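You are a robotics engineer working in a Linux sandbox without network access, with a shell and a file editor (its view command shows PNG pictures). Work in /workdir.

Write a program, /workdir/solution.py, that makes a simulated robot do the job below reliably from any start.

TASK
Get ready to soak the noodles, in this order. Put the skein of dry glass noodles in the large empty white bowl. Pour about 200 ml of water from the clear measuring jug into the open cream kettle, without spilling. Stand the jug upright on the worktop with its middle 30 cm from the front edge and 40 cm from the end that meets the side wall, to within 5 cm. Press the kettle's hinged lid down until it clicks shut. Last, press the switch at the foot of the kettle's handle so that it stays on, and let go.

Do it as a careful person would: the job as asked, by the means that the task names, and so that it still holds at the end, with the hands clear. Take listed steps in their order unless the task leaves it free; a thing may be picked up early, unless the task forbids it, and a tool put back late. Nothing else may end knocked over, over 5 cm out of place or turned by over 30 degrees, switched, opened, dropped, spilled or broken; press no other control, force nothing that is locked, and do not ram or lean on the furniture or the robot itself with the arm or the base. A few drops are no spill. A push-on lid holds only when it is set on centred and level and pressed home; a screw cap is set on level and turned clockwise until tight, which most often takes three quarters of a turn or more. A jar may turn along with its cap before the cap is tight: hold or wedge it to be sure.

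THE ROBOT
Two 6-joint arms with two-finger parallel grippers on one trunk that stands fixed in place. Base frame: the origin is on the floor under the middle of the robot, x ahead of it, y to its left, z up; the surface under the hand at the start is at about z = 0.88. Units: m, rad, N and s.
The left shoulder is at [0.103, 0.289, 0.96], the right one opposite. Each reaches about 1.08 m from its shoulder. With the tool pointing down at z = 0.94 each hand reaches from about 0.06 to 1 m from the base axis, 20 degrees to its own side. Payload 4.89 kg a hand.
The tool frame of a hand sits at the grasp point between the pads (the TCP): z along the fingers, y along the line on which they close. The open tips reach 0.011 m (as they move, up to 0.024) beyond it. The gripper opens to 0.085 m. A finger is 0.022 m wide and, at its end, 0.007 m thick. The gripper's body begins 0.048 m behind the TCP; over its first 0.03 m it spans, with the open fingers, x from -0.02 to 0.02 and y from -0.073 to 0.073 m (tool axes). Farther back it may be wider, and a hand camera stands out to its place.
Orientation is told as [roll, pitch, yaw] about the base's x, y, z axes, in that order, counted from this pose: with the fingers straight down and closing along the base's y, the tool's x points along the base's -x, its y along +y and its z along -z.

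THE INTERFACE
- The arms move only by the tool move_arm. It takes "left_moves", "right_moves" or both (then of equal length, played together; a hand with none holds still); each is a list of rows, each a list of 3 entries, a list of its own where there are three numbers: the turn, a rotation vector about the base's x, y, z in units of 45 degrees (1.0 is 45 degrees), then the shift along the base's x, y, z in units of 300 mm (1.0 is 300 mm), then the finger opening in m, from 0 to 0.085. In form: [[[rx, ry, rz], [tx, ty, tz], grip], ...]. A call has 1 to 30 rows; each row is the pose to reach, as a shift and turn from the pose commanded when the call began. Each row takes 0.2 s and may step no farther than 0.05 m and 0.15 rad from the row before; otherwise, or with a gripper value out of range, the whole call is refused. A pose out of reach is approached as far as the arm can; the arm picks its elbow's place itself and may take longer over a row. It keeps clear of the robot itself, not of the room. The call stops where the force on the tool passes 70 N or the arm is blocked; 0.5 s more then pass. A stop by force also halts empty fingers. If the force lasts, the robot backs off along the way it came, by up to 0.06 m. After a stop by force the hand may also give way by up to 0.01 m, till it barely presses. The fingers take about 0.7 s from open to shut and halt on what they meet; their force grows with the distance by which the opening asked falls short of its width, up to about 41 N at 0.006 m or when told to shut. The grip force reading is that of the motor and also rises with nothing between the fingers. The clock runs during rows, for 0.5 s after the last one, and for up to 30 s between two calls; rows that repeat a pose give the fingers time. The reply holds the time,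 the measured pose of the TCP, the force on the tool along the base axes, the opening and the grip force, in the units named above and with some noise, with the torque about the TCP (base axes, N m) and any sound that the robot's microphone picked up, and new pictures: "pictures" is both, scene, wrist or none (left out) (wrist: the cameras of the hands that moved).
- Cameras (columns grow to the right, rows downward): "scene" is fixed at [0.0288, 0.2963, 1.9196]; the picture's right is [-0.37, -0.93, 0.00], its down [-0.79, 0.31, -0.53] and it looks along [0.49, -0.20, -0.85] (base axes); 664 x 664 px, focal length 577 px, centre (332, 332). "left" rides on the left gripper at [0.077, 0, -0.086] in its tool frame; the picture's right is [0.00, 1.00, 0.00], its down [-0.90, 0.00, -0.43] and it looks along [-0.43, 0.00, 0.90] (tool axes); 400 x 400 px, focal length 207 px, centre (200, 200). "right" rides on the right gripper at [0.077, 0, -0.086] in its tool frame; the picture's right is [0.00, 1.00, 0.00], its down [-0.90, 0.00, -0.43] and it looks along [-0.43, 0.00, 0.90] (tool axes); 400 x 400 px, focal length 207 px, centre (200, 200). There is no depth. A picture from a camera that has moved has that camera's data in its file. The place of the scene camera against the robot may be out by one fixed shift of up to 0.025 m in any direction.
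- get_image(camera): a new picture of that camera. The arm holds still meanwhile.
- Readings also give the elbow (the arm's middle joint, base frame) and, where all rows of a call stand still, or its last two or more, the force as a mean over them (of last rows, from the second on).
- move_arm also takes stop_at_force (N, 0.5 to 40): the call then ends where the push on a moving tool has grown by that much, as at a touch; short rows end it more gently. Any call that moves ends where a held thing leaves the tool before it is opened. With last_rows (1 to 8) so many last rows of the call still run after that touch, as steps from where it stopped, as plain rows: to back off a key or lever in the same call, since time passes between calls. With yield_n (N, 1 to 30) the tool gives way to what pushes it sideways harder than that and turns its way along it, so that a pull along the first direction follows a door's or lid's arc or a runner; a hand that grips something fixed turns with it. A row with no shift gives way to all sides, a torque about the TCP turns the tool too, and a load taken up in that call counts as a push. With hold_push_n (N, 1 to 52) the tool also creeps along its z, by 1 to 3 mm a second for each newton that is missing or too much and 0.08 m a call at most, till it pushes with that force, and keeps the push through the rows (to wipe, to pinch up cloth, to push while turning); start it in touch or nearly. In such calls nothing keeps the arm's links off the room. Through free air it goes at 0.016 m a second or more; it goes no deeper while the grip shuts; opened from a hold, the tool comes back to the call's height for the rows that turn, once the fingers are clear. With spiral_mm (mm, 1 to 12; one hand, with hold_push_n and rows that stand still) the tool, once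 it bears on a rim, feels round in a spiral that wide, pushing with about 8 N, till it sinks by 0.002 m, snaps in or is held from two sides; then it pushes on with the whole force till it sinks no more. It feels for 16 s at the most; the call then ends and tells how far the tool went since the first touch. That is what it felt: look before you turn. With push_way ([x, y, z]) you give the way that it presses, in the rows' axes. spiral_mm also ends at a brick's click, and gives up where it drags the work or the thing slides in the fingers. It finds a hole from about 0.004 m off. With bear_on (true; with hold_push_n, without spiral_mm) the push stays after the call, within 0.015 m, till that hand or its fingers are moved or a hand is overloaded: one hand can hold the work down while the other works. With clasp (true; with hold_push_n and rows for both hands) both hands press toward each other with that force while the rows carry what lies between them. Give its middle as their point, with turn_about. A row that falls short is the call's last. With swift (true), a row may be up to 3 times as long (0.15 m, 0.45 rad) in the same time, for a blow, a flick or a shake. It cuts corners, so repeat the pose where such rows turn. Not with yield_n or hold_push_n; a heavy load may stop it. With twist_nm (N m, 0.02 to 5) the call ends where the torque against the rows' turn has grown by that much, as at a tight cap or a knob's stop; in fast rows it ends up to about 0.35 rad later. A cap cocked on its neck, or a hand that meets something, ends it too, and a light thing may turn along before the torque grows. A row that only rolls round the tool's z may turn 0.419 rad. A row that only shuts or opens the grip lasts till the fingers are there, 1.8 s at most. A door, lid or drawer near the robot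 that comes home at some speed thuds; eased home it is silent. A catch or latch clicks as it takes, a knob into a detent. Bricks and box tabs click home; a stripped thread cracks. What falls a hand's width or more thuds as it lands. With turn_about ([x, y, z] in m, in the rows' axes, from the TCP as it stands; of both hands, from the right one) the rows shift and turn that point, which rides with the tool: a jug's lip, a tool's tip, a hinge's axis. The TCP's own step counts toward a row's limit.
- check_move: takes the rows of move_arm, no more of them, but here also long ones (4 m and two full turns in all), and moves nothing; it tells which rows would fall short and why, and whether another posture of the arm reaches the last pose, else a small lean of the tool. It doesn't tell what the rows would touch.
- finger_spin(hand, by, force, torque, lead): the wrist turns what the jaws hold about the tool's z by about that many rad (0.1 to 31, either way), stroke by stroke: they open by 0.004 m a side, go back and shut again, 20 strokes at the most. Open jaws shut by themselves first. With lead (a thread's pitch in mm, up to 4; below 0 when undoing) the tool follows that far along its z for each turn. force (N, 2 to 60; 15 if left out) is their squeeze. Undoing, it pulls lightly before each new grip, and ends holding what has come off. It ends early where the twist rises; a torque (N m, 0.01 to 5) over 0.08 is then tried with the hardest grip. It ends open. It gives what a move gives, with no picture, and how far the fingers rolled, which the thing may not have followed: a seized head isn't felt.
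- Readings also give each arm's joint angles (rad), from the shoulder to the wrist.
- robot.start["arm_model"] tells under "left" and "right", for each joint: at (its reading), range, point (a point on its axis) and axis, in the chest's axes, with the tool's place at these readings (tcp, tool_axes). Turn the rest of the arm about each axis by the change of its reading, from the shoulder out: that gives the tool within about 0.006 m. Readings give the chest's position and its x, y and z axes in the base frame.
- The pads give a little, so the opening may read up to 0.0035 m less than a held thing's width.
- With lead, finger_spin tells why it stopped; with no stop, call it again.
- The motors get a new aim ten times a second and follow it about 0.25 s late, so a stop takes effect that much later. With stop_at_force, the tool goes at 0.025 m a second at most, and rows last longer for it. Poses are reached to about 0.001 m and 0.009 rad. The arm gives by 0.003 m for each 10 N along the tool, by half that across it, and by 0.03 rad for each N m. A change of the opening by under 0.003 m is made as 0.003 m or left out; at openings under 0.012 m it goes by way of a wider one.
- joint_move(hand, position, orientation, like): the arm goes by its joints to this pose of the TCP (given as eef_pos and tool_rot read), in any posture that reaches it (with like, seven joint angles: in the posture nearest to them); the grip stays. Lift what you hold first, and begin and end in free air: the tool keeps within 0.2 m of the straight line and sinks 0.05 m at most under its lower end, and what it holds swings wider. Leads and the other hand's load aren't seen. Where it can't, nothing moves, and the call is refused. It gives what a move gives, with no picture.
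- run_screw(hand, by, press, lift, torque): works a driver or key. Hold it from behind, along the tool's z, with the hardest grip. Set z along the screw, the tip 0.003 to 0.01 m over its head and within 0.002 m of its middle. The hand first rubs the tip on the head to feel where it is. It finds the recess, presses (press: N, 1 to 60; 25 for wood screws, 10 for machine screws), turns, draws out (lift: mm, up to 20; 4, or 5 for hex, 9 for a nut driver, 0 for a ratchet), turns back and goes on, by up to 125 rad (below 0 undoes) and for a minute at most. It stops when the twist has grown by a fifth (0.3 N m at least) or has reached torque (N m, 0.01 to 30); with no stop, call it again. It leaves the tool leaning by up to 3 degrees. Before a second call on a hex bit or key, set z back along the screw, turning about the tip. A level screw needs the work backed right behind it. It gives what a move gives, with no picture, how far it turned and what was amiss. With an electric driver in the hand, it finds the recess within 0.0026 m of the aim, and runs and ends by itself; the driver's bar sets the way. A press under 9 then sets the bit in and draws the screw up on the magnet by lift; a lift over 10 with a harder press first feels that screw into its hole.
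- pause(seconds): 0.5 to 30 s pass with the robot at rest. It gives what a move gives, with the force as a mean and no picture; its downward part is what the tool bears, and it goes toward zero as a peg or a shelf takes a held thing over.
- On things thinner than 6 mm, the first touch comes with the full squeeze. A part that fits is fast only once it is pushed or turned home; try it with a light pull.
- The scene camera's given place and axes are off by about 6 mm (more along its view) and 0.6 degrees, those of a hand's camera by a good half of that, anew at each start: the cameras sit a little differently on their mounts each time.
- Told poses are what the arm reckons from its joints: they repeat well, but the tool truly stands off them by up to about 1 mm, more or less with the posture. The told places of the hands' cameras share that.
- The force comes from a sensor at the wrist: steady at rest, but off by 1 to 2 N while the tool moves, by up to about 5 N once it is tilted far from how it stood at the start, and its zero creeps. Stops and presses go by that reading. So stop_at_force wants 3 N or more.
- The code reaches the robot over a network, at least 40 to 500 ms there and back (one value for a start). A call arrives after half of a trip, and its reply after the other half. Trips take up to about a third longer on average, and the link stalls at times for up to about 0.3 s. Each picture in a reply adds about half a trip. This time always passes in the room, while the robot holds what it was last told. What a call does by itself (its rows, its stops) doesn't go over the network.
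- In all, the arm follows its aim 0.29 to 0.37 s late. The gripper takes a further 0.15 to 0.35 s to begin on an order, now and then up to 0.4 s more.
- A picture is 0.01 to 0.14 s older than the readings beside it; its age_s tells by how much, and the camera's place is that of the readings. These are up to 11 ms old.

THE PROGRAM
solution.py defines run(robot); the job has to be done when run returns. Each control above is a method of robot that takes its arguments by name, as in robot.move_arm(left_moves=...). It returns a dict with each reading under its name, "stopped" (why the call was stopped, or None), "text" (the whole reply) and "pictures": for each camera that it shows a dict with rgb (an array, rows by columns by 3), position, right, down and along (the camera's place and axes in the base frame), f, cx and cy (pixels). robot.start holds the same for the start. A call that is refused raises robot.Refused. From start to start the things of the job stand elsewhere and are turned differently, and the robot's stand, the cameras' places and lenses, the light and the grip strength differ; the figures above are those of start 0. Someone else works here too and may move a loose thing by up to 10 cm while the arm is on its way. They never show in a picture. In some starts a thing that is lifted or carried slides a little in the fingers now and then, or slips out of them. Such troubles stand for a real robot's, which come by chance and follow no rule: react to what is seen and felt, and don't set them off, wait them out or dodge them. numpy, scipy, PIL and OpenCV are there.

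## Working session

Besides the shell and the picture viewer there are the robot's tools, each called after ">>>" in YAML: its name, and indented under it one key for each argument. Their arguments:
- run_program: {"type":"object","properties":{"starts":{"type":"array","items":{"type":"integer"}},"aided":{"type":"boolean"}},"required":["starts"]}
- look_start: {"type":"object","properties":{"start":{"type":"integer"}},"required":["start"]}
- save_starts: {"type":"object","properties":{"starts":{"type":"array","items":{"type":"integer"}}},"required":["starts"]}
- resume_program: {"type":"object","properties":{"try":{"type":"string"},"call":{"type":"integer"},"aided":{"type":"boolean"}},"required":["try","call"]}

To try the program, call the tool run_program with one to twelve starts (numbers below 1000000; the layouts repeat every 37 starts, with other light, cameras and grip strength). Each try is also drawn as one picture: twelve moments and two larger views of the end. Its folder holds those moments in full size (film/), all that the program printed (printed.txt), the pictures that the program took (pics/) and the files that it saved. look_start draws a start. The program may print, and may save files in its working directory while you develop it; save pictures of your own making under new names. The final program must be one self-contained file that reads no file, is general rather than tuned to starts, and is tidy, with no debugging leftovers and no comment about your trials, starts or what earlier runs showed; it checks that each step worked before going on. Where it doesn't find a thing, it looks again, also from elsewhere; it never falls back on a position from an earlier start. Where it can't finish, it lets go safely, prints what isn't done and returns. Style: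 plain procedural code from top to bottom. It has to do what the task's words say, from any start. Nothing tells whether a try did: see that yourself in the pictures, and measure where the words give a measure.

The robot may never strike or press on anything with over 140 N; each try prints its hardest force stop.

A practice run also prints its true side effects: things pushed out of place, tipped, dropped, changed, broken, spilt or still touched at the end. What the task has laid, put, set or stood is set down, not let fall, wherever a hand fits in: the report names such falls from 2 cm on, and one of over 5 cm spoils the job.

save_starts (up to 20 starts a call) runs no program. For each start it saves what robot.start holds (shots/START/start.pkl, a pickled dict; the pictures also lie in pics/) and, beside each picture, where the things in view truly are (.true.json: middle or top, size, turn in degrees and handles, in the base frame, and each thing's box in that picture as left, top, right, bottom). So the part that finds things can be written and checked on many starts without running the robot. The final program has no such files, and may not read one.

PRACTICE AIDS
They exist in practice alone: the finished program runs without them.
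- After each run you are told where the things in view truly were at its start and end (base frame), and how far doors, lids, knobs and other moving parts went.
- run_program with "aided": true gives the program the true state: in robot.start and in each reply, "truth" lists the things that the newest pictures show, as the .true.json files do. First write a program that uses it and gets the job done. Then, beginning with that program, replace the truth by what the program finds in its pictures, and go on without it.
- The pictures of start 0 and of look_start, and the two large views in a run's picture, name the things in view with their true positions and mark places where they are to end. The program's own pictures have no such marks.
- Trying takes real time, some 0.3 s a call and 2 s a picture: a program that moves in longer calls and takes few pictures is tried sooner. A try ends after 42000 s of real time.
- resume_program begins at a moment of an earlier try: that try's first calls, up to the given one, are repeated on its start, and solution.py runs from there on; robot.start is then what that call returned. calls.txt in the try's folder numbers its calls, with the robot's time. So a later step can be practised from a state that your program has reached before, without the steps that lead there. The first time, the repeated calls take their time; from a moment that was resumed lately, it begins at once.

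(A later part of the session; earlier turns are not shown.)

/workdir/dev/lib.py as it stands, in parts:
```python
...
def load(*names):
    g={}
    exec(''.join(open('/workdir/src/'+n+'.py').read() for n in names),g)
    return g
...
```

>>> run_program:
  starts: [74000,74001,74002,74003,74004,74005,74007,74008,74009,74010,74012,74015]

```text
start 74000: the program ran to its end; ended at 233 s after 96 calls; force stops 0; side effects: none; picture: runs/020_start74000/film.png
truly, at the start (base frame, m): skein of dry glass noodles middle [0.348, 0.353, 0.895], turned 150.0 degrees; soaking bowl middle [0.334, -0.258, 0.922], turned 4.0 degrees; measuring jug middle [0.51, 0.269, 0.952], turned 1.0 degrees; kettle middle [0.925, 0.367, 0.994], turned -70.0 degrees; worktop left of the sink top [0.45, -0.05, 0.88], turned -90.0 degrees; kettle lid middle [0.933, 0.347, 1.152], turned to 82.0 degrees (shut 0.0, open 82.0); kettle switch middle [0.842, 0.312, 0.918], turned to 0.0 degrees (shut 0.0, open 14.0)
truly, at the end (base frame, m): skein of dry glass noodles middle [0.332, -0.258, 0.926], turned 121.0 degrees; soaking bowl middle [0.334, -0.258, 0.922], turned 4.0 degrees; measuring jug middle [0.548, 0.255, 0.952], turned 108.0 degrees; kettle middle [0.925, 0.367, 0.994], turned -70.0 degrees; kettle lid middle [0.916, 0.394, 1.095], turned to -0.0 degrees (shut 0.0, open 82.0); kettle switch middle [0.843, 0.312, 0.909], turned to 14.0 degrees (shut 0.0, open 14.0)
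truly, parts that move: kettle lid turns from 0 (shut) to 82 (open) degrees: 82 at the start, -0 to 82 on the way, -0 at the end; kettle switch turns from 0 (shut) to 14 (open) degrees: 0 at the start, 0 to 14 on the way, 14 at the end; kitchen scale tare button slides from 0 (shut) to 2 (open) mm: -0 at the start, -0 to -0 on the way, -0 at the end; induction plate heat dial turns from 210 (shut) to 0 (open) degrees: 210 at the start, 210 to 210 on the way, 210 at the end
202 of the jug's 299 ml went into the kettle.

start 74001: the program ran to its end; ended at 257 s after 104 calls; force stops 0; side effects: dry noodles broken; dry noodles was dropped, not set down; picture: runs/020_start74001/film.png
truly, at the start (base frame, m): skein of dry glass noodles middle [0.592, 0.178, 0.895], turned -15.0 degrees; soaking bowl middle [0.445, -0.26, 0.922], turned 169.0 degrees; measuring jug middle [0.328, 0.042, 0.952], turned -136.0 degrees; kettle middle [0.925, 0.317, 0.994], turned -70.0 degrees; worktop left of the sink top [0.45, -0.1, 0.88], turned -90.0 degrees; kettle lid middle [0.933, 0.297, 1.152], turned to 82.0 degrees (shut 0.0, open 82.0); kettle switch middle [0.842, 0.262, 0.918], turned to 0.0 degrees (shut 0.0, open 14.0)
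truly, at the end (base frame, m): skein of dry glass noodles middle [0.455, -0.259, 0.92], turned 4.0 degrees; soaking bowl middle [0.445, -0.26, 0.922], turned 169.0 degrees; measuring jug middle [0.549, 0.211, 0.952], turned 109.0 degrees; kettle middle [0.925, 0.317, 0.994], turned -70.0 degrees; kettle lid middle [0.916, 0.344, 1.095], turned to -0.0 degrees (shut 0.0, open 82.0); kettle switch middle [0.843, 0.262, 0.909], turned to 14.0 degrees (shut 0.0, open 14.0)
truly, parts that move: kettle lid turns from 0 (shut) to 82 (open) degrees: 82 at the start, -0 to 82 on the way, -0 at the end; kettle switch turns from 0 (shut) to 14 (open) degrees: 0 at the start, 0 to 14 on the way, 14 at the end; induction plate heat dial turns from 210 (shut) to 0 (open) degrees: 210 at the start, 210 to 210 on the way, 210 at the end; kitchen scale tare button slides from 0 (shut) to 2 (open) mm: -0 at the start, -0 to -0 on the way, -0 at the end; second top drawer slides from 0 (shut) to 475 (open) mm: 0 at the start, 0 to 0 on the way, 0 at the end
197 of the jug's 309 ml went into the kettle.

start 74002: the program ran to its end; ended at 216 s after 87 calls; force stops 0; side effects: none; picture: runs/020_start74002/film.png
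truly, at the start (base frame, m): skein of dry glass noodles middle [0.481, 0.325, 0.895], turned -32.0 degrees; soaking bowl middle [0.488, -0.23, 0.922], turned -66.0 degrees; measuring jug middle [0.59, 0.143, 0.952], turned 91.0 degrees; kettle middle [0.975, 0.317, 0.994], turned -70.0 degrees; worktop left of the sink top [0.5, -0.1, 0.88], turned -90.0 degrees; kettle lid middle [0.983, 0.297, 1.152], turned to 82.0 degrees (shut 0.0, open 82.0); kettle switch middle [0.892, 0.262, 0.918], turned to 0.0 degrees (shut 0.0, open 14.0)
truly, at the end (base frame, m): skein of dry glass noodles middle [0.489, -0.229, 0.926], turned -51.0 degrees; soaking bowl middle [0.488, -0.23, 0.922], turned -66.0 degrees; measuring jug middle [0.596, 0.209, 0.952], turned 108.0 degrees; kettle middle [0.975, 0.317, 0.994], turned -70.0 degrees; kettle lid middle [0.966, 0.344, 1.095], turned to -0.0 degrees (shut 0.0, open 82.0); kettle switch middle [0.893, 0.262, 0.909], turned to 14.0 degrees (shut 0.0, open 14.0)
truly, parts that move: kettle lid turns from 0 (shut) to 82 (open) degrees: 82 at the start, -0 to 82 on the way, -0 at the end; kettle switch turns from 0 (shut) to 14 (open) degrees: 0 at the start, 0 to 14 on the way, 14 at the end; induction plate heat dial turns from 210 (shut) to 0 (open) degrees: 210 at the start, 210 to 210 on the way, 210 at the end; kitchen scale tare button slides from 0 (shut) to 2 (open) mm: -0 at the start, -0 to -0 on the way, -0 at the end
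201 of the jug's 277 ml went into the kettle.

start 74003: the program ran to its end; ended at 237 s after 99 calls; force stops 0; side effects: none; picture: runs/020_start74003/film.png
truly, at the start (base frame, m): skein of dry glass noodles middle [0.45, 0.248, 0.895], turned -50.0 degrees; soaking bowl middle [0.461, -0.206, 0.922], turned -86.0 degrees; measuring jug middle [0.602, 0.067, 0.952], turned 153.0 degrees; kettle middle [1.025, 0.317, 0.994], turned -70.0 degrees; worktop left of the sink top [0.55, -0.1, 0.88], turned -90.0 degrees; kettle lid middle [1.033, 0.297, 1.152], turned to 82.0 degrees (shut 0.0, open 82.0); kettle switch middle [0.942, 0.262, 0.918], turned to 0.0 degrees (shut 0.0, open 14.0)
truly, at the end (base frame, m): skein of dry glass noodles middle [0.461, -0.205, 0.926], turned -50.0 degrees; soaking bowl middle [0.461, -0.206, 0.922], turned -86.0 degrees; measuring jug middle [0.645, 0.206, 0.952], turned 108.0 degrees; kettle middle [1.025, 0.317, 0.994], turned -70.0 degrees; worktop left of the sink top [0.55, -0.1, 0.88], turned -90.0 degrees; kettle lid middle [1.016, 0.344, 1.095], turned to -0.0 degrees (shut 0.0, open 82.0); kettle switch middle [0.943, 0.262, 0.909], turned to 14.0 degrees (shut 0.0, open 14.0)
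truly, parts that move: kettle lid turns from 0 (shut) to 82 (open) degrees: 82 at the start, -0 to 82 on the way, -0 at the end; kettle switch turns from 0 (shut) to 14 (open) degrees: 0 at the start, 0 to 14 on the way, 14 at the end; induction plate heat dial turns from 210 (shut) to 0 (open) degrees: 210 at the start, 210 to 210 on the way, 210 at the end; kitchen scale tare button slides from 0 (shut) to 2 (open) mm: -0 at the start, -0 to -0 on the way, -0 at the end; second second drawer slides from 0 (shut) to 475 (open) mm: 0 at the start, 0 to 0 on the way, 0 at the end
188 of the jug's 315 ml went into the kettle.

start 74004: the program ran to its end; ended at 244 s after 95 calls; force stops 0; side effects: none; picture: runs/020_start74004/film.png
truly, at the start (base frame, m): skein of dry glass noodles middle [0.372, 0.121, 0.895], turned -82.0 degrees; soaking bowl middle [0.461, -0.296, 0.922], turned 63.0 degrees; measuring jug middle [0.519, 0.096, 0.952], turned 84.0 degrees; kettle middle [0.925, 0.317, 0.994], turned -70.0 degrees; worktop left of the sink top [0.45, -0.1, 0.88], turned -90.0 degrees; kettle lid middle [0.933, 0.297, 1.152], turned to 82.0 degrees (shut 0.0, open 82.0); kettle switch middle [0.842, 0.262, 0.918], turned to 0.0 degrees (shut 0.0, open 14.0)
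truly, at the end (base frame, m): skein of dry glass noodles middle [0.462, -0.296, 0.926], turned 172.0 degrees; soaking bowl middle [0.461, -0.296, 0.922], turned 63.0 degrees; measuring jug middle [0.55, 0.206, 0.952], turned 108.0 degrees; kettle middle [0.925, 0.317, 0.994], turned -70.0 degrees; worktop left of the sink top [0.45, -0.1, 0.88], turned -90.0 degrees; kettle lid middle [0.916, 0.344, 1.095], turned to -0.0 degrees (shut 0.0, open 82.0); kettle switch middle [0.843, 0.263, 0.909], turned to 14.0 degrees (shut 0.0, open 14.0)
truly, parts that move: kettle lid turns from 0 (shut) to 82 (open) degrees: 82 at the start, -0 to 82 on the way, -0 at the end; kettle switch turns from 0 (shut) to 14 (open) degrees: 0 at the start, 0 to 14 on the way, 14 at the end; induction plate heat dial turns from 210 (shut) to 0 (open) degrees: 210 at the start, 210 to 210 on the way, 210 at the end; kitchen scale tare button slides from 0 (shut) to 2 (open) mm: -0 at the start, -0 to -0 on the way, -0 at the end
191 of the jug's 278 ml went into the kettle.

start 74005: the program ran to its end; ended at 259 s after 95 calls; force stops 0; side effects: none; picture: runs/020_start74005/film.png
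truly, at the start (base frame, m): skein of dry glass noodles middle [0.449, 0.306, 0.895], turned -118.0 degrees; soaking bowl middle [0.493, -0.276, 0.922], turned 119.0 degrees; measuring jug middle [0.618, 0.018, 0.952], turned 111.0 degrees; kettle middle [1.025, 0.317, 0.994], turned -70.0 degrees; worktop left of the sink top [0.55, -0.1, 0.88], turned -90.0 degrees; kettle lid middle [1.033, 0.297, 1.152], turned to 82.0 degrees (shut 0.0, open 82.0); kettle switch middle [0.942, 0.262, 0.918], turned to 0.0 degrees (shut 0.0, open 14.0)
truly, at the end (base frame, m): skein of dry glass noodles middle [0.491, -0.273, 0.925], turned 117.0 degrees; soaking bowl middle [0.493, -0.276, 0.922], turned 119.0 degrees; measuring jug middle [0.641, 0.205, 0.952], turned 108.0 degrees; kettle middle [1.025, 0.317, 0.994], turned -70.0 degrees; worktop left of the sink top [0.55, -0.1, 0.88], turned -90.0 degrees; kettle lid middle [1.016, 0.344, 1.095], turned to -0.0 degrees (shut 0.0, open 82.0); kettle switch middle [0.943, 0.262, 0.909], turned to 14.0 degrees (shut 0.0, open 14.0)
truly, parts that move: kettle lid turns from 0 (shut) to 82 (open) degrees: 82 at the start, -0 to 82 on the way, -0 at the end; kettle switch turns from 0 (shut) to 14 (open) degrees: 0 at the start, 0 to 14 on the way, 14 at the end; induction plate heat dial turns from 210 (shut) to 0 (open) degrees: 210 at the start, 210 to 210 on the way, 210 at the end; kitchen scale tare button slides from 0 (shut) to 2 (open) mm: -0 at the start, -0 to -0 on the way, -0 at the end; second second drawer slides from 0 (shut) to 475 (open) mm: 0 at the start, 0 to 0 on the way, 0 at the end
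198 of the jug's 255 ml went into the kettle.

start 74007: the program ran to its end; ended at 260 s after 97 calls; force stops 0; side effects: none; picture: runs/020_start74007/film.png
truly, at the start (base frame, m): skein of dry glass noodles middle [0.414, 0.282, 0.895], turned -12.0 degrees; soaking bowl middle [0.438, -0.302, 0.922], turned -106.0 degrees; measuring jug middle [0.431, 0.088, 0.952], turned 109.0 degrees; kettle middle [0.975, 0.317, 0.994], turned -70.0 degrees; worktop left of the sink top [0.5, -0.1, 0.88], turned -90.0 degrees; kettle lid middle [0.983, 0.297, 1.152], turned to 82.0 degrees (shut 0.0, open 82.0); kettle switch middle [0.892, 0.262, 0.918], turned to 0.0 degrees (shut 0.0, open 14.0)
truly, at the end (base frame, m): skein of dry glass noodles middle [0.439, -0.302, 0.926], turned 3.0 degrees; soaking bowl middle [0.438, -0.302, 0.922], turned -106.0 degrees; measuring jug middle [0.596, 0.208, 0.952], turned 108.0 degrees; kettle middle [0.975, 0.317, 0.994], turned -70.0 degrees; worktop left of the sink top [0.5, -0.1, 0.88], turned -90.0 degrees; kettle lid middle [0.966, 0.344, 1.095], turned to -0.0 degrees (shut 0.0, open 82.0); kettle switch middle [0.893, 0.262, 0.909], turned to 14.0 degrees (shut 0.0, open 14.0)
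truly, parts that move: kettle lid turns from 0 (shut) to 82 (open) degrees: 82 at the start, -0 to 82 on the way, -0 at the end; kettle switch turns from 0 (shut) to 14 (open) degrees: 0 at the start, 0 to 14 on the way, 14 at the end; induction plate heat dial turns from 210 (shut) to 0 (open) degrees: 210 at the start, 210 to 210 on the way, 210 at the end; kitchen scale tare button slides from 0 (shut) to 2 (open) mm: -0 at the start, -0 to -0 on the way, -0 at the end
197 of the jug's 294 ml went into the kettle.

start 74008: the program ran to its end; ended at 267 s after 97 calls; force stops 0; side effects: none; picture: runs/020_start74008/film.png
truly, at the start (base frame, m): skein of dry glass noodles middle [0.406, 0.267, 0.895], turned -112.0 degrees; soaking bowl middle [0.355, -0.303, 0.922], turned 89.0 degrees; measuring jug middle [0.529, -0.008, 0.952], turned 80.0 degrees; kettle middle [0.925, 0.317, 0.994], turned -70.0 degrees; worktop left of the sink top [0.45, -0.1, 0.88], turned -90.0 degrees; kettle lid middle [0.933, 0.297, 1.152], turned to 82.0 degrees (shut 0.0, open 82.0); kettle switch middle [0.842, 0.262, 0.918], turned to 0.0 degrees (shut 0.0, open 14.0)
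truly, at the end (base frame, m): skein of dry glass noodles middle [0.352, -0.302, 0.926], turned 174.0 degrees; soaking bowl middle [0.355, -0.303, 0.922], turned 89.0 degrees; measuring jug middle [0.549, 0.21, 0.952], turned 109.0 degrees; kettle middle [0.925, 0.317, 0.994], turned -70.0 degrees; worktop left of the sink top [0.45, -0.1, 0.88], turned -90.0 degrees; kettle lid middle [0.916, 0.344, 1.095], turned to -0.0 degrees (shut 0.0, open 82.0); kettle switch middle [0.843, 0.262, 0.909], turned to 14.0 degrees (shut 0.0, open 14.0)
truly, parts that move: kettle lid turns from 0 (shut) to 82 (open) degrees: 82 at the start, -0 to 82 on the way, -0 at the end; kettle switch turns from 0 (shut) to 14 (open) degrees: 0 at the start, 0 to 14 on the way, 14 at the end; induction plate heat dial turns from 210 (shut) to 0 (open) degrees: 210 at the start, 210 to 210 on the way, 210 at the end; kitchen scale tare button slides from 0 (shut) to 2 (open) mm: -0 at the start, -0 to -0 on the way, -0 at the end
190 of the jug's 276 ml went into the kettle.

start 74009: the program ran to its end; ended at 308 s after 99 calls; force stops 0; side effects: none; picture: runs/020_start74009/film.png
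truly, at the start (base frame, m): skein of dry glass noodles middle [0.403, 0.218, 0.895], turned -16.0 degrees; soaking bowl middle [0.473, -0.333, 0.922], turned -83.0 degrees; measuring jug middle [0.486, 0.036, 0.952], turned -90.0 degrees; kettle middle [0.925, 0.317, 0.994], turned -70.0 degrees; worktop left of the sink top [0.45, -0.1, 0.88], turned -90.0 degrees; kettle lid middle [0.933, 0.297, 1.152], turned to 82.0 degrees (shut 0.0, open 82.0); kettle switch middle [0.842, 0.262, 0.918], turned to 0.0 degrees (shut 0.0, open 14.0)
truly, at the end (base frame, m): skein of dry glass noodles middle [0.473, -0.333, 0.926], turned -16.0 degrees; soaking bowl middle [0.473, -0.333, 0.922], turned -83.0 degrees; kettle middle [0.925, 0.317, 0.994], turned -70.0 degrees; worktop left of the sink top [0.45, -0.1, 0.88], turned -90.0 degrees; kettle lid middle [0.916, 0.344, 1.095], turned to -0.0 degrees (shut 0.0, open 82.0); kettle switch middle [0.843, 0.263, 0.909], turned to 14.0 degrees (shut 0.0, open 14.0)
truly, parts that move: kettle lid turns from 0 (shut) to 82 (open) degrees: 82 at the start, -0 to 82 on the way, -0 at the end; kettle switch turns from 0 (shut) to 14 (open) degrees: 0 at the start, 0 to 14 on the way, 14 at the end; induction plate heat dial turns from 210 (shut) to 0 (open) degrees: 210 at the start, 210 to 210 on the way, 210 at the end; kitchen scale tare button slides from 0 (shut) to 2 (open) mm: -0 at the start, -0 to -0 on the way, -0 at the end
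194 of the jug's 271 ml went into the kettle.

start 74010: the program ran to its end; ended at 239 s after 97 calls; force stops 0; side effects: none; picture: runs/020_start74010/film.png
truly, at the start (base frame, m): skein of dry glass noodles middle [0.42, 0.324, 0.895], turned -90.0 degrees; soaking bowl middle [0.53, -0.054, 0.922], turned -86.0 degrees; measuring jug middle [0.448, 0.167, 0.952], turned -24.0 degrees; kettle middle [0.975, 0.317, 0.994], turned -70.0 degrees; worktop left of the sink top [0.5, -0.1, 0.88], turned -90.0 degrees; kettle lid middle [0.983, 0.297, 1.152], turned to 82.0 degrees (shut 0.0, open 82.0); kettle switch middle [0.892, 0.262, 0.918], turned to 0.0 degrees (shut 0.0, open 14.0)
truly, at the end (base frame, m): skein of dry glass noodles middle [0.526, -0.052, 0.925], turned -47.0 degrees; soaking bowl middle [0.53, -0.054, 0.922], turned -86.0 degrees; measuring jug middle [0.591, 0.199, 0.952], turned 113.0 degrees; kettle middle [0.975, 0.317, 0.994], turned -70.0 degrees; worktop left of the sink top [0.5, -0.1, 0.88], turned -90.0 degrees; kettle lid middle [0.966, 0.344, 1.095], turned to -0.0 degrees (shut 0.0, open 82.0); kettle switch middle [0.893, 0.262, 0.909], turned to 14.0 degrees (shut 0.0, open 14.0)
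truly, parts that move: kettle lid turns from 0 (shut) to 82 (open) degrees: 82 at the start, -0 to 82 on the way, -0 at the end; kettle switch turns from 0 (shut) to 14 (open) degrees: 0 at the start, 0 to 14 on the way, 14 at the end; induction plate heat dial turns from 210 (shut) to 0 (open) degrees: 210 at the start, 210 to 210 on the way, 210 at the end; kitchen scale tare button slides from 0 (shut) to 2 (open) mm: -0 at the start, -0 to -0 on the way, -0 at the end
203 of the jug's 300 ml went into the kettle.

start 74012: the program ran to its end; ended at 249 s after 97 calls; force stops 0; side effects: none; picture: runs/020_start74012/film.png
truly, at the start (base frame, m): skein of dry glass noodles middle [0.341, 0.114, 0.895], turned 80.0 degrees; soaking bowl middle [0.411, -0.154, 0.922], turned 145.0 degrees; measuring jug middle [0.412, 0.313, 0.952], turned -72.0 degrees; kettle middle [0.975, 0.317, 0.994], turned -70.0 degrees; worktop left of the sink top [0.5, -0.1, 0.88], turned -90.0 degrees; kettle lid middle [0.983, 0.297, 1.152], turned to 82.0 degrees (shut 0.0, open 82.0); kettle switch middle [0.892, 0.262, 0.918], turned to 0.0 degrees (shut 0.0, open 14.0)
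truly, at the end (base frame, m): skein of dry glass noodles middle [0.411, -0.154, 0.926], turned 20.0 degrees; soaking bowl middle [0.411, -0.154, 0.922], turned 145.0 degrees; measuring jug middle [0.597, 0.21, 0.952], turned 108.0 degrees; kettle middle [0.975, 0.317, 0.994], turned -70.0 degrees; worktop left of the sink top [0.5, -0.1, 0.88], turned -90.0 degrees; kettle lid middle [0.966, 0.344, 1.095], turned to -0.0 degrees (shut 0.0, open 82.0); kettle switch middle [0.893, 0.263, 0.909], turned to 14.0 degrees (shut 0.0, open 14.0)
truly, parts that move: kettle lid turns from 0 (shut) to 82 (open) degrees: 82 at the start, -0 to 82 on the way, -0 at the end; kettle switch turns from 0 (shut) to 14 (open) degrees: 0 at the start, 0 to 14 on the way, 14 at the end; kitchen scale tare button slides from 0 (shut) to 2 (open) mm: -0 at the start, -0 to -0 on the way, -0 at the end; induction plate heat dial turns from 210 (shut) to 0 (open) degrees: 210 at the start, 210 to 210 on the way, 210 at the end
201 of the jug's 316 ml went into the kettle.

start 74015: the program ran to its end; ended at 254 s after 98 calls; force stops 0; side effects: none; picture: runs/020_start74015/film.png
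truly, at the start (base frame, m): skein of dry glass noodles middle [0.354, 0.248, 0.895], turned -100.0 degrees; soaking bowl middle [0.358, -0.366, 0.922], turned 74.0 degrees; measuring jug middle [0.354, 0.065, 0.952], turned -33.0 degrees; kettle middle [0.925, 0.317, 0.994], turned -70.0 degrees; worktop left of the sink top [0.45, -0.1, 0.88], turned -90.0 degrees; kettle lid middle [0.933, 0.297, 1.152], turned to 82.0 degrees (shut 0.0, open 82.0); kettle switch middle [0.842, 0.262, 0.918], turned to 0.0 degrees (shut 0.0, open 14.0)
truly, at the end (base frame, m): skein of dry glass noodles middle [0.359, -0.367, 0.926], turned -10.0 degrees; soaking bowl middle [0.358, -0.366, 0.922], turned 74.0 degrees; measuring jug middle [0.55, 0.208, 0.952], turned 109.0 degrees; kettle middle [0.925, 0.317, 0.994], turned -70.0 degrees; worktop left of the sink top [0.45, -0.1, 0.88], turned -90.0 degrees; kettle lid middle [0.916, 0.344, 1.095], turned to -0.0 degrees (shut 0.0, open 82.0); kettle switch middle [0.843, 0.262, 0.909], turned to 14.0 degrees (shut 0.0, open 14.0)
truly, parts that move: kettle lid turns from 0 (shut) to 82 (open) degrees: 82 at the start, -0 to 82 on the way, -0 at the end; kettle switch turns from 0 (shut) to 14 (open) degrees: 0 at the start, 0 to 14 on the way, 14 at the end; kitchen scale tare button slides from 0 (shut) to 2 (open) mm: -0 at the start, -0 to -0 on the way, -0 at the end; induction plate heat dial turns from 210 (shut) to 0 (open) degrees: 210 at the start, 210 to 210 on the way, 210 at the end
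202 of the jug's 317 ml went into the kettle.
```

View /workdir/runs/020_start74001/film.png

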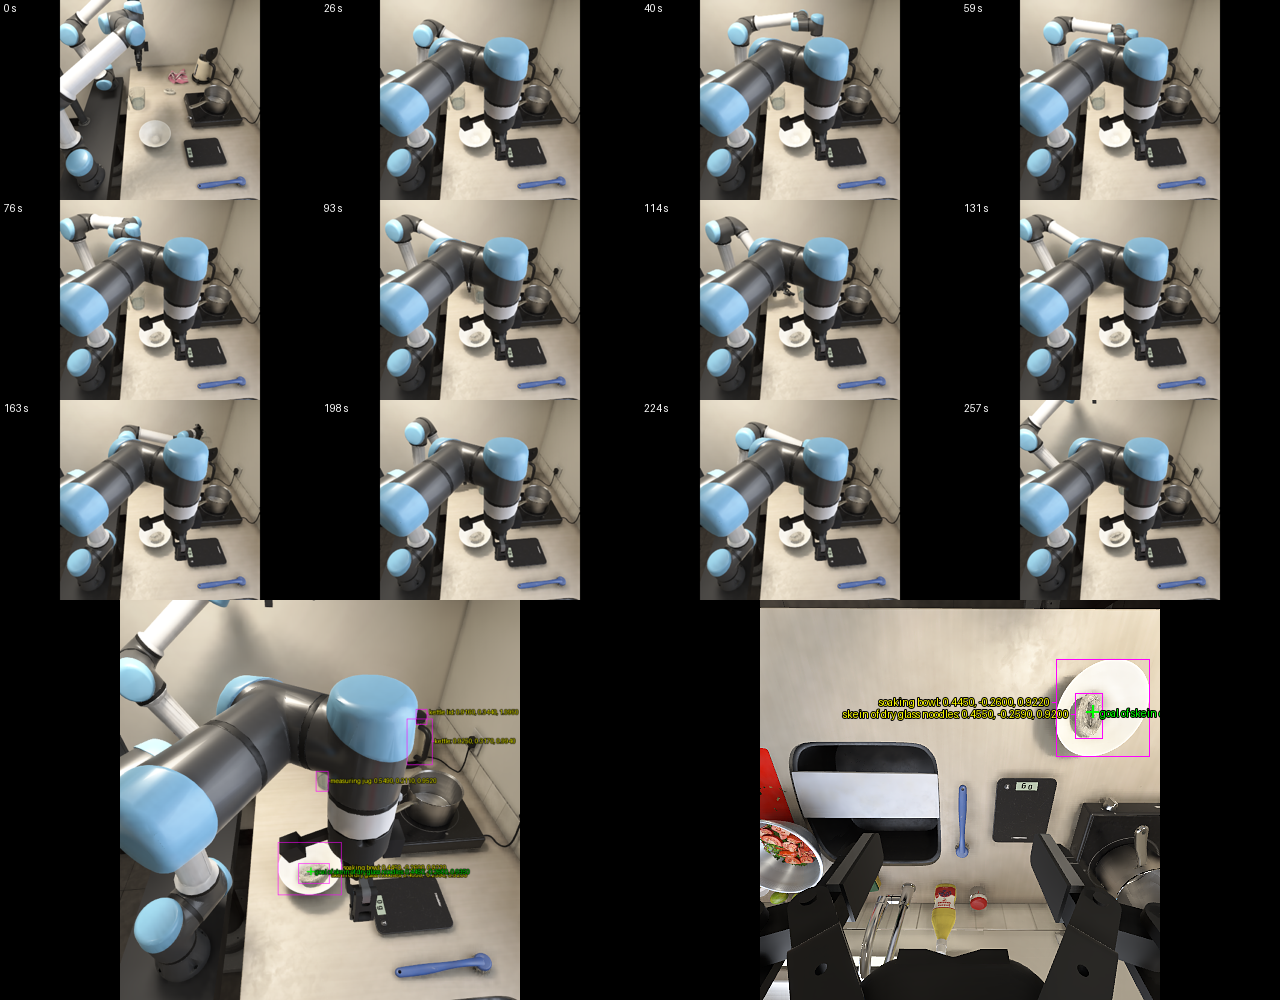

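```bash
cd /workdir; head -45 runs/020_start74001/calls.txt | cut -c1-200; ls runs/020_start74001/pics | grep png; ls runs/020_start74001/film; cat dev/build.py; cat src/dev_log2.py
```

```text
1 4.4 s move_arm
2 10.7 s move_arm
3 10.8 s get_image
4 12.1 s move_arm
5 15.1 s move_arm
6 15.2 s get_image
7 20.2 s move_arm
8 20.3 s get_image
9 23.2 s move_arm
10 26.0 s move_arm
11 28.6 s move_arm
12 31.5 s move_arm
13 32.9 s move_arm
14 36.2 s move_arm
15 36.4 s get_image
16 39.8 s move_arm
17 39.9 s get_image
18 41.6 s move_arm
19 43.2 s move_arm
20 43.3 s get_image
21 48.2 s move_arm
22 48.4 s get_image
23 51.3 s move_arm
24 54.1 s move_arm
25 56.3 s move_arm
26 59.1 s move_arm
27 60.5 s move_arm
28 63.8 s move_arm
29 64.0 s get_image
30 65.0 s move_arm
31 70.6 s move_arm
32 70.7 s get_image
33 72.0 s move_arm
34 76.4 s move_arm
35 76.5 s get_image
36 79.2 s move_arm
37 79.4 s get_image
38 80.8 s move_arm
39 83.9 s move_arm
40 86.1 s move_arm
41 92.8 s move_arm
42 98.6 s move_arm
43 100.5 s move_arm
44 102.1 s move_arm
45 103.5 s move_arm
000_left.png
000_right.png
000_scene.png
004_left.png
007_left.png
010_left.png
019_left.png
022_left.png
025_left.png
028_left.png
037_left.png
042_left.png
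046_left.png
048_left.png
062_left.png
067_left.png
070_left.png
078_left.png
104_left.png
109_left.png
112_left.png
123_left.png
130_left.png
00_0s.png
01_26s.png
02_40s.png
03_59s.png
04_76s.png
05_93s.png
06_114s.png
07_131s.png
08_163s.png
09_198s.png
10_224s.png
11_257s.png
import sys,re
mode=sys.argv[1]
rd=lambda n:open('/workdir/src/'+n+'.py').read()
if mode in('dev','inject'):
    s=rd('a_head')+rd('dev_log2')+rd('b_see')+rd('c_find')+rd('d_job')
    if mode=='inject': s+=rd('dev_inject')
    if len(sys.argv)>2: s=s.replace('STEPS = 9','STEPS = '+sys.argv[2])
else:
    s=rd('a_head')+rd('b_see')+rd('c_find')+rd('d_job')
    s=''.join(l for l in s.splitlines(True) if not l.rstrip().endswith('# DEV'))
open('/workdir/solution.py','w').write(s)
compile(s,'solution.py','exec')
print(len(s.splitlines()),'lines')

import pickle, sys
DEV = {"n": 0, "truth": {}}
STEPS = 9
import builtins
def print(*a):
    with open("log.txt", "a") as f: builtins.print(*a, file=f)
    if str(a[0]).startswith(("POURED", "Stopped", "The hand")): builtins.print(*a)
NAMES = {"skein": "skein of dry glass noodles", "bowl": "soaking bowl", "jug": "measuring jug", "level": "measuring jug", "kettle": "kettle"}
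def log(bot, hand):
    r = bot["reply"]
    extra = [l[:130] for l in r["text"].split("\n") if not l.startswith(("clock", "left_", "right_", "chest", "pictures", "left joints", "right joints"))]
    print("  t=%.1f" % r["clock"], hand[0], r[hand + "_eef_pos"], r[hand + "_tool_rot"], "F", r[hand + "_force"], "T", r[hand + "_ft_torque"], "w", r[hand + "_grip_width"], r[hand + "_finger_force"], "!! %s" % extra if extra else "")
def record(bot, reply, camera, tag=None):
    DEV["n"] += 1
    if tag is None:
        f = sys._getframe(2)
        tag = f.f_code.co_name
        if tag in ("close_in", "search"):
            tag = tag[:6].strip("_") + "_" + f.f_locals["name"] + ("%03d" % round(1000 * f.f_locals["gap"]) if tag == "close_in" else "")
    truth = {x["name"]: x for x in reply.get("truth") or []}
    DEV["truth"].update(truth)
    pic = dict(reply["pictures"][camera]); rgb = pic.pop("rgb")
    name = "v%02d_%s" % (DEV["n"], tag)
    cv2.imwrite(name + ".png", rgb[..., ::-1])
    pickle.dump(dict(pic=pic, truth=truth, camera=camera, read={k: v for k, v in bot["reply"].items() if k not in ("pictures", "truth", "arm_model")}), open(name + ".pkl", "wb"))
    print(" pic", name, {k[:7]: (v.get("centre"), v.get("yaw"), v.get("tilt")) for k, v in truth.items() if k[:3] in ("ske", "soa", "mea")})
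def report(name, found):
    text = "SEE %s " % name
    fits = FITS.get(name) or []
    if found:
        text += "%s yaw %.0f " % (found["place"].round(3), found["yaw"])
        if name == "level": text += "ml %.0f " % millilitres(found["level"])
        t = DEV["truth"].get(NAMES.get(name))
        if t:
            p = np.array(t["centre"][:2]) - {"jug": 0.0145, "level": 0.0145, "kettle": 0.0315}.get(name, 0) * along(t["yaw"])[:2]
            m = 2 if name == "skein" else 1
            text += "err %s %.0f " % (((found["place"] - p) * 1000).round(), 0 if name == "bowl" else wrap(m * (found["yaw"] - t["yaw"])) / m)
    else:
        text += "NONE "
    print(text, "merit", [round(float(f[1] if len(f) > 1 else f[0]), 2) for f in fits][:4])
```

```bash
cd /workdir; python - <<'E'
import json,numpy as np,cv2
from PIL import Image
d='runs/020_start74001/pics/'
ims=[]
for n in ['007','010','019','022','025','028','037','042','046']:
    j=json.load(open(d+n+'_left.json'))
    im=np.array(Image.open(d+n+'_left.png').convert('RGB'))
    im=cv2.resize(im,None,fx=1.4,fy=1.4)
    cv2.putText(im,n+' '+str(np.round(j['position'],3)),(5,20),0,0.6,(255,0,0),2)
    ims.append(im)
Image.fromarray(np.vstack([np.hstack(ims[i:i+3]) for i in (0,3,6)])).save('/tmp/c.png')
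E
ls src dev; grep -n "# DEV" src/*.py | cut -c1-170
```

```text
dev:
build.py
e1.py
e2.py
e3.py
e4.py
e5.py
kin.py
lib.py
lib0.py
m0.png
m1.png
m2.png
m3.png
mo.pkl
mock.py
mont.py
mounts.pkl
rect.py
search.py
show.py
sum.sh
t1.py
t10.py
t11.py
t12.py
t13.py
t14.py
t15.py
t16.py
t17.py
t18.py
t19.py
t2.py
t20.py
t21.py
t22.py
t23.py
t3.py
t4.py
t5.py
t6.py
t7.py
t8.py
t9.py
tab.py
v.png
v1.png

src:
a_head.py
b_see.py
b_truth.py
c_find.py
c_job0.py
d_job.py
dev_inject.py
dev_log.py
dev_log2.py
src/a_head.py:145:        log(bot, hand)  # DEV
src/a_head.py:193:    log(bot, hand)  # DEV
src/b_see.py:20:            "rgb": picture["rgb"], "light": smooth,  # DEV
src/c_find.py:60:    FITS[__import__("sys")._getframe(1).f_code.co_name[5:]] = sorted(fits, key=lambda fit: -fit[1])  # DEV
src/c_find.py:197:    YAWS[:] = [turns[:, 2], merits]  # DEV
src/c_find.py:199:    FITS["jug"] = [(spot, pooled(views, whole)(spot[None], 0.3)[0])] + FITS["jug"]  # DEV
src/c_find.py:224:    FITS["level"] = [(spot, merit), glass(spot[None], 0.3), water(spot[None], 0.3)]  # DEV
src/c_find.py:242:    FITS["inbowl"] = np.mean(rough > 1.0), np.mean(rough)  # DEV
src/c_find.py:292:    FITS["lamp"] = sample(view["bright"], pixels(view, points[None])).max() - np.median(view["bright"][:220])  # DEV
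src/c_find.py:297:FITS, YAWS = {}, []  # DEV
src/d_job.py:60:    print("plan_pick", hand, round(max(plan[0] for plan in plans), 3), axes[:, 2].round(2))  # DEV
src/d_job.py:73:    print("plan_drop", hand, round(max(plan[0] for plan in plans), 3))  # DEV
src/d_job.py:104:    print("plan_slide", np.round(max(plans), 3), spot)  # DEV
src/d_job.py:157:    record(bot, reply, hand)  # DEV
src/d_job.py:174:            report(name, found)  # DEV
src/d_job.py:190:            report(name, found)  # DEV
src/d_job.py:227:        record(bot, bot["robot"].start, hand, "start")  # DEV
src/d_job.py:236:    report("corner", room["corner"])  # DEV
src/d_job.py:241:        report(name, room[name])  # DEV
src/d_job.py:283:    inside = bowl_holds_skein(view, room["bowl"])  # DEV
src/d_job.py:284:    print("in bowl", inside, FITS["inbowl"])  # DEV
src/d_job.py:347:        report("level", found)  # DEV
src/d_job.py:375:    report("level", found)  # DEV
src/d_job.py:396:        report("kettle", found)  # DEV
src/d_job.py:408:        look(bot, "left")  # DEV
src/d_job.py:427:    look(bot, "left")  # DEV
src/d_job.py:441:                print("POUR water %.0f keep %.0f first %.1f last %.1f extra %.1f" % (water, keep, first, last, extra))  # DEV
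src/d_job.py:452:        print("POURED %.0f of %.0f" % (full - water, full))  # DEV
src/d_job.py:521:        print("lamp", lit, FITS["lamp"], bot["heard"])  # DEV
src/d_job.py:551:    steps = steps[:STEPS]  # DEV
src/d_job.py:554:            print("STEP", _)  # DEV
```

View /tmp/c.png

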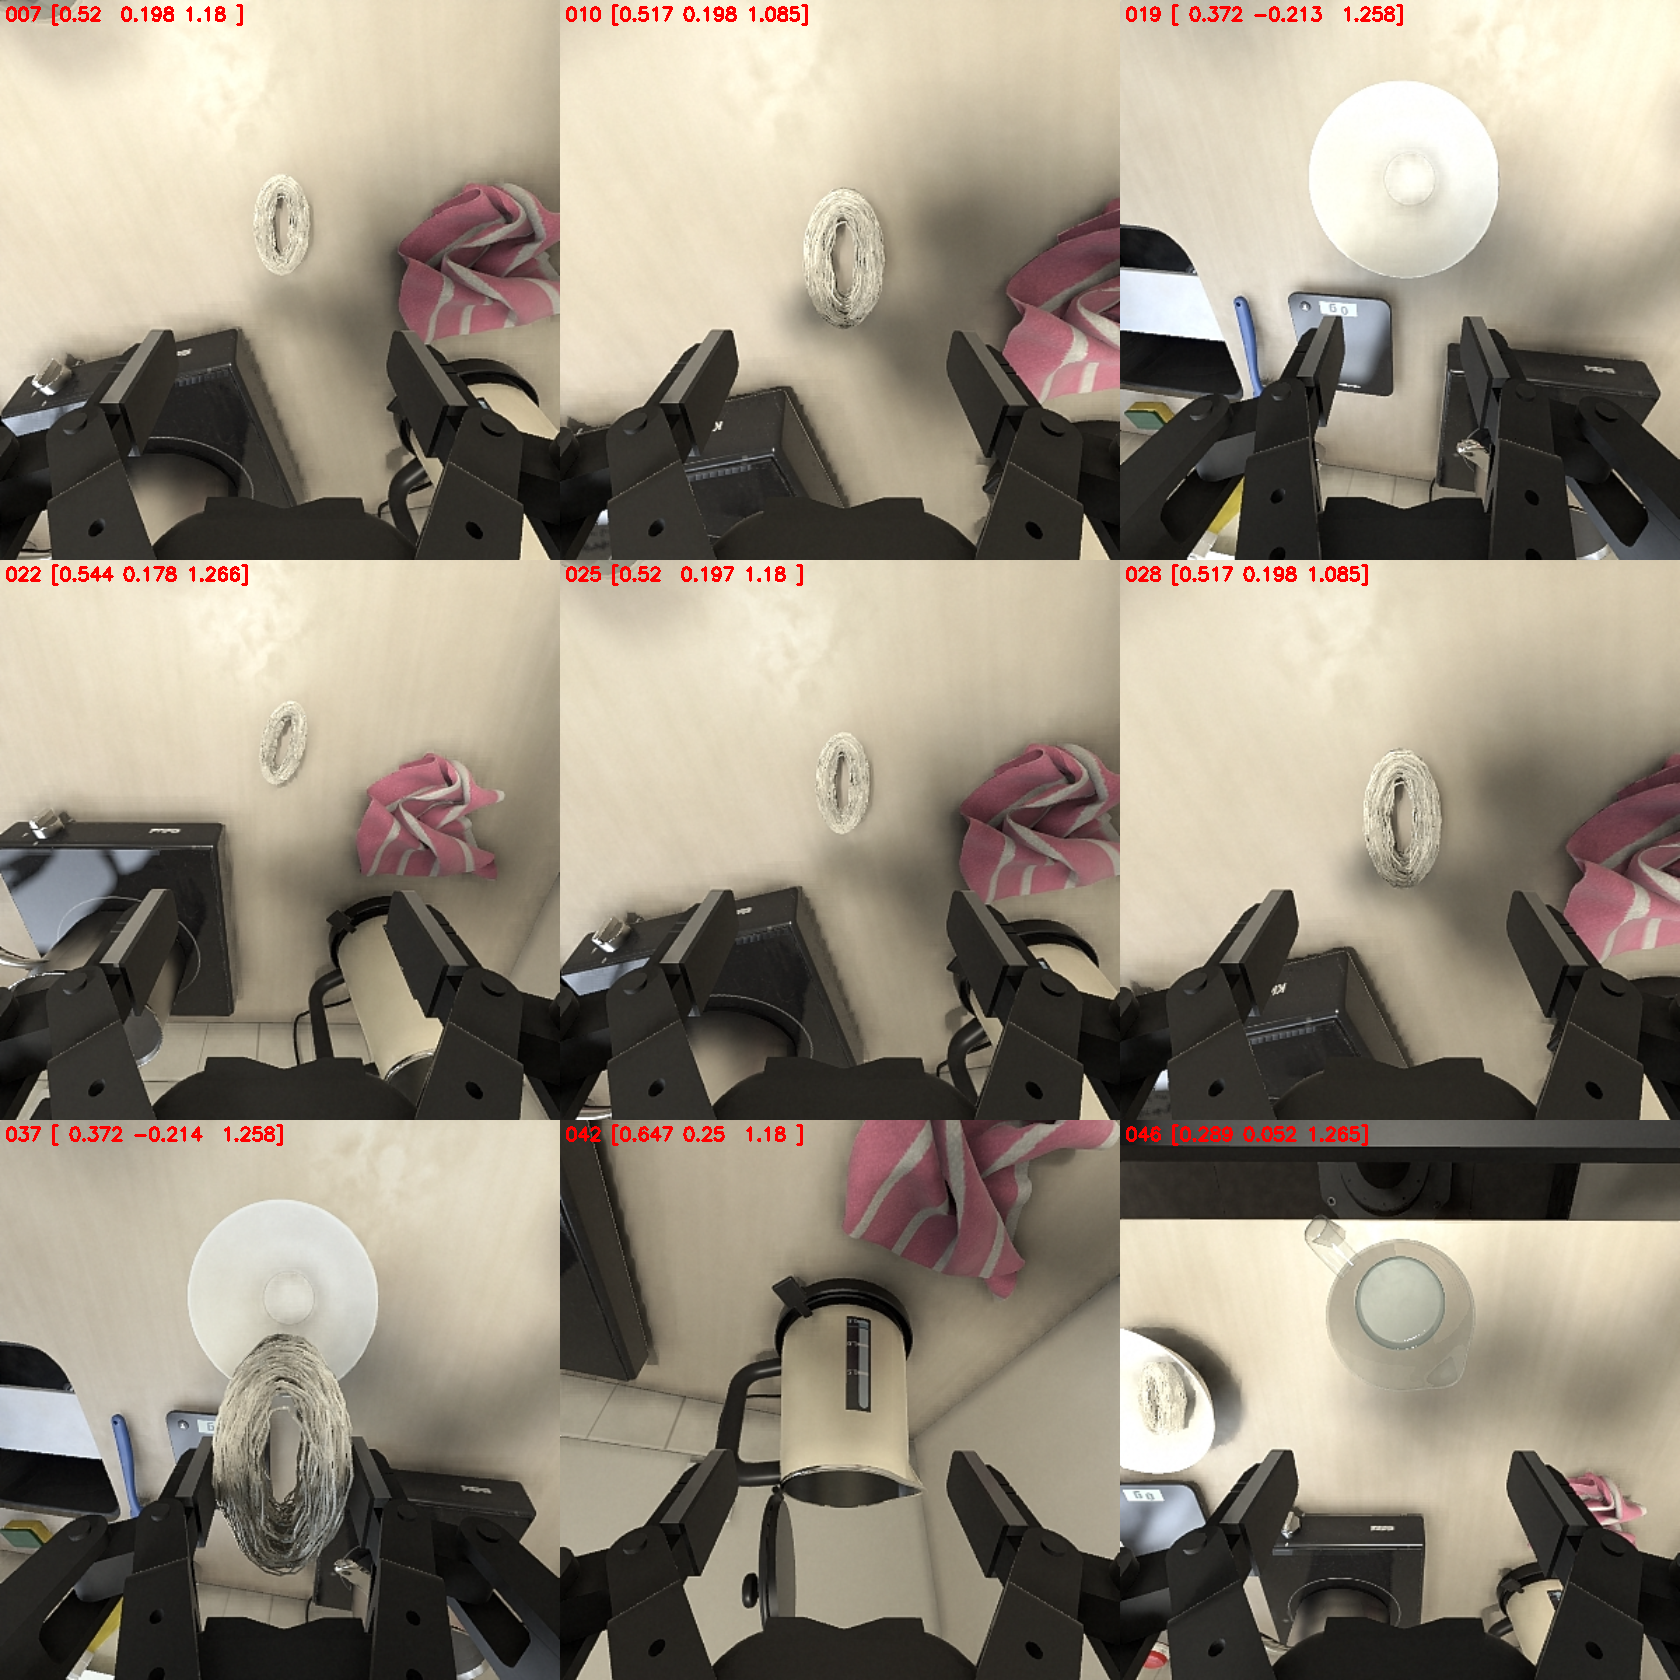

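```bash
cd /workdir; cp solution.py dev/final_v1.py; python dev/build.py dev 2; grep -n "SKEIN_GRIP\|LEAST_OPENING" src/*.py; for f in runs/01[3-7]_*/log.txt; do echo -n "$f "; awk '/STEP skein/{s=1} /STEP water/{s=0} s&&/ w /{for(i=1;i<=NF;i++) if($i=="w" && $(i+1)<0.06) printf "%s/%s ", $(i+1), $(i+2)}' $f; echo; done
```

```text
1205 lines
src/a_head.py:46:SKEIN_GRIP = 0.051
src/a_head.py:47:LEAST_OPENING = {"skein": 0.0522, "jug": 0.005}
src/a_head.py:146:        if bot["held"] and opening(bot, hand) < LEAST_OPENING[bot["held"]]:
src/d_job.py:256:    if pose(bot, hand)[0][2] < point[2] + 0.005 and set_grip(bot, hand, SKEIN_GRIP) > LEAST_OPENING["skein"]:
src/d_job.py:382:        if LEAST_OPENING["jug"] < set_grip(bot, "left", 0.0) < 0.015:
src/dev_inject.py:34:        print("POUR inject slip"); shift(bot, hand, UP * 0.018); set_grip(bot, hand, 0.07); shift(bot, hand, UP * 0.04); bot["grip"][hand] = SKEIN_GRIP
runs/014_start0/log.txt 0.0536/9.8 0.0536/10.0 0.0536/9.9 0.0536/9.7 0.0536/9.4 
runs/014_start16/log.txt 0.0541/5.0 0.0541/5.8 0.0541/5.5 0.0541/4.7 0.0541/5.1 
runs/014_start26/log.txt 0.054/6.5 0.054/6.5 0.054/6.5 0.054/6.1 0.054/6.0 0.054/6.2 0.054/6.0 0.054/6.4 0.054/6.4 0.054/6.1 0.054/6.4 0.054/6.4 0.054/6.5 0.054/6.3 0.054/6.3 0.054/6.4 0.054/6.0 0.054/6.3 0.054/6.1 0.054/6.6 0.054/6.0 0.054/6.3 0.054/6.9 0.054/6.6 0.054/6.6 0.054/6.1 0.054/6.3 0.054/6.6 0.054/7.1 
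runs/014_start29/log.txt 0.0536/6.5 0.0536/6.0 0.0536/6.2 0.0536/6.1 0.0532/7.8 
runs/014_start35/log.txt 0.0539/5.0 0.0539/5.0 0.0539/4.6 0.0539/4.8 0.0539/4.9 
runs/014_start9/log.txt 0.054/6.1 0.0536/6.1 0.0536/6.1 0.0536/6.1 0.0536/6.0 0.0536/6.3 0.0536/6.1 0.0536/6.0 0.0536/5.8 0.0536/5.2 0.0536/5.9 0.0536/5.9 0.0536/5.8 0.0536/6.2 0.0536/6.5 0.0536/6.0 0.0536/5.2 0.0536/5.9 0.0536/6.1 0.0536/5.7 0.0536/5.9 0.0536/6.1 0.0536/6.5 0.0536/6.1 0.0536/6.2 0.0536/6.6 0.0536/6.4 0.0536/5.5 0.0536/6.2 
runs/015_start100/log.txt 0.054/6.3 0.054/6.3 0.054/6.0 0.054/6.1 0.0536/7.8 
runs/015_start102/log.txt 0.0533/7.9 0.0533/8.2 0.0533/7.3 0.0533/8.1 0.0533/8.6 
runs/015_start108/log.txt 0.0536/6.3 0.0536/6.0 0.0536/5.8 0.0536/5.9 0.0536/6.1 
runs/015_start79/log.txt 0.0536/8.6 0.0536/9.0 0.0536/9.0 0.0536/9.2 0.0536/8.2 
runs/015_start81/log.txt 0.054/5.4 0.054/5.9 0.054/5.4 0.054/6.0 0.054/5.2 
runs/015_start83/log.txt 0.0536/6.5 0.0536/6.6 0.0536/6.9 0.0536/6.1 0.0533/9.0 
runs/015_start86/log.txt 0.054/5.2 0.0536/5.1 0.0536/5.6 0.0536/5.4 0.0536/4.8 
runs/015_start95/log.txt 0.054/6.7 0.054/6.3 0.054/6.4 0.054/6.4 0.0536/8.3 
runs/016_start112/log.txt 0.0545/5.6 0.0545/5.7 0.0545/4.8 0.0545/5.3 0.054/5.6 
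runs/016_start113/log.txt 0.0541/5.9 0.0541/5.4 0.0541/5.0 0.0541/5.2 0.0541/5.5 
runs/016_start115/log.txt 0.0532/9.5 0.0532/9.0 0.0532/9.5 0.0532/9.6 0.0532/9.1 
runs/016_start119/log.txt 0.054/7.1 0.0536/6.8 0.0536/5.2 0.0536/6.5 0.0536/5.9 
runs/016_start121/log.txt 0.0536/6.5 0.0536/6.4 0.0536/5.7 0.0536/6.2 0.0531/5.5 
runs/016_start122/log.txt 0.054/5.9 0.054/5.5 0.054/6.0 0.054/5.1 0.0535/5.2 
runs/016_start126/log.txt 0.0531/10.7 0.0531/10.1 0.0531/10.8 0.0531/10.3 0.0531/10.1 
runs/016_start128/log.txt 0.0532/7.9 0.0532/8.2 0.0532/6.7 0.0532/7.2 0.0532/6.8 
runs/016_start129/log.txt 0.0536/7.4 0.0532/7.4 0.0532/7.1 0.0532/7.1 0.0532/7.1 
runs/016_start130/log.txt 0.0537/7.3 0.0537/7.0 0.0537/6.7 0.0537/6.2 0.0537/7.3 
runs/016_start133/log.txt 0.0543/5.9 0.0539/5.1 0.0539/5.2 0.0539/5.5 0.0539/5.0 
runs/016_start3/log.txt 0.0536/7.6 0.0536/7.7 0.0536/7.8 0.0536/7.8 0.0536/9.5 
runs/017_start122/log.txt 0.054/5.5 0.054/5.8 0.054/5.1 0.054/4.9 0.054/5.8 0.054/5.7 0.054/5.2 0.054/5.0 
runs/017_start126/log.txt 0.0538/9.7 0.0538/9.4 0.0515/0.0 0.0515/0.0 0.0515/0.1 0.0538/9.8 0.0538/9.3 0.0538/9.3 0.0538/9.9 0.0538/9.3 0.0538/8.7 0.0538/9.5 
runs/017_start134/log.txt 0.0536/6.0 0.0536/6.2 0.0512/0.0 0.0512/0.1 0.0512/0.0 0.0536/6.8 0.0536/5.9 0.0536/6.3 0.0536/6.0 0.0536/6.1 0.0536/5.9 0.0536/6.2 
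runs/017_start135/log.txt 0.0513/0.0 0.0539/6.1 0.0539/6.0 0.0539/6.3 0.0539/6.7 0.0539/6.0 
runs/017_start136/log.txt 0.0541/5.6 0.0541/5.0 0.0541/5.1 0.0541/5.1 0.0541/5.0 0.0541/5.2 0.0541/6.0 
runs/017_start138/log.txt 0.0532/6.0 0.0532/5.3 0.0508/0.0 0.0508/0.1 0.0508/0.0 0.0537/6.5 0.0532/6.4 0.0532/6.4 0.0532/6.4 0.0532/6.2 0.0532/6.5 0.0532/6.0 0.0532/6.2 
```

>>> run_program:
  starts: [74001]
  aided: true

```text
start 74001: the program ran to its end; ended at 56 s after 23 calls; force stops 0; side effects: none; picture: runs/021_start74001/film.png
truly, at the start (base frame, m): skein of dry glass noodles middle [0.592, 0.178, 0.895], turned -15.0 degrees; soaking bowl middle [0.445, -0.26, 0.922], turned 169.0 degrees; measuring jug middle [0.328, 0.042, 0.952], turned -136.0 degrees; kettle middle [0.925, 0.317, 0.994], turned -70.0 degrees; worktop left of the sink top [0.45, -0.1, 0.88], turned -90.0 degrees; kettle lid middle [0.933, 0.297, 1.152], turned to 82.0 degrees (shut 0.0, open 82.0); kettle switch middle [0.842, 0.262, 0.918], turned to 0.0 degrees (shut 0.0, open 14.0)
truly, at the end (base frame, m): skein of dry glass noodles middle [0.445, -0.261, 0.926], turned -45.0 degrees; soaking bowl middle [0.445, -0.26, 0.922], turned 169.0 degrees; measuring jug middle [0.328, 0.042, 0.952], turned -136.0 degrees; kettle middle [0.925, 0.317, 0.994], turned -70.0 degrees; worktop left of the sink top [0.45, -0.1, 0.88], turned -90.0 degrees; kettle lid middle [0.933, 0.297, 1.152], turned to 82.0 degrees (shut 0.0, open 82.0)
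truly, parts that move: kettle lid turns from 0 (shut) to 82 (open) degrees: 82 at the start, 82 to 82 on the way, 82 at the end; kettle switch turns from 0 (shut) to 14 (open) degrees: 0 at the start, 0 to 0 on the way, 0 at the end; induction plate heat dial turns from 210 (shut) to 0 (open) degrees: 210 at the start, 210 to 210 on the way, 210 at the end; kitchen scale tare button slides from 0 (shut) to 2 (open) mm: -0 at the start, -0 to -0 on the way, -0 at the end
```

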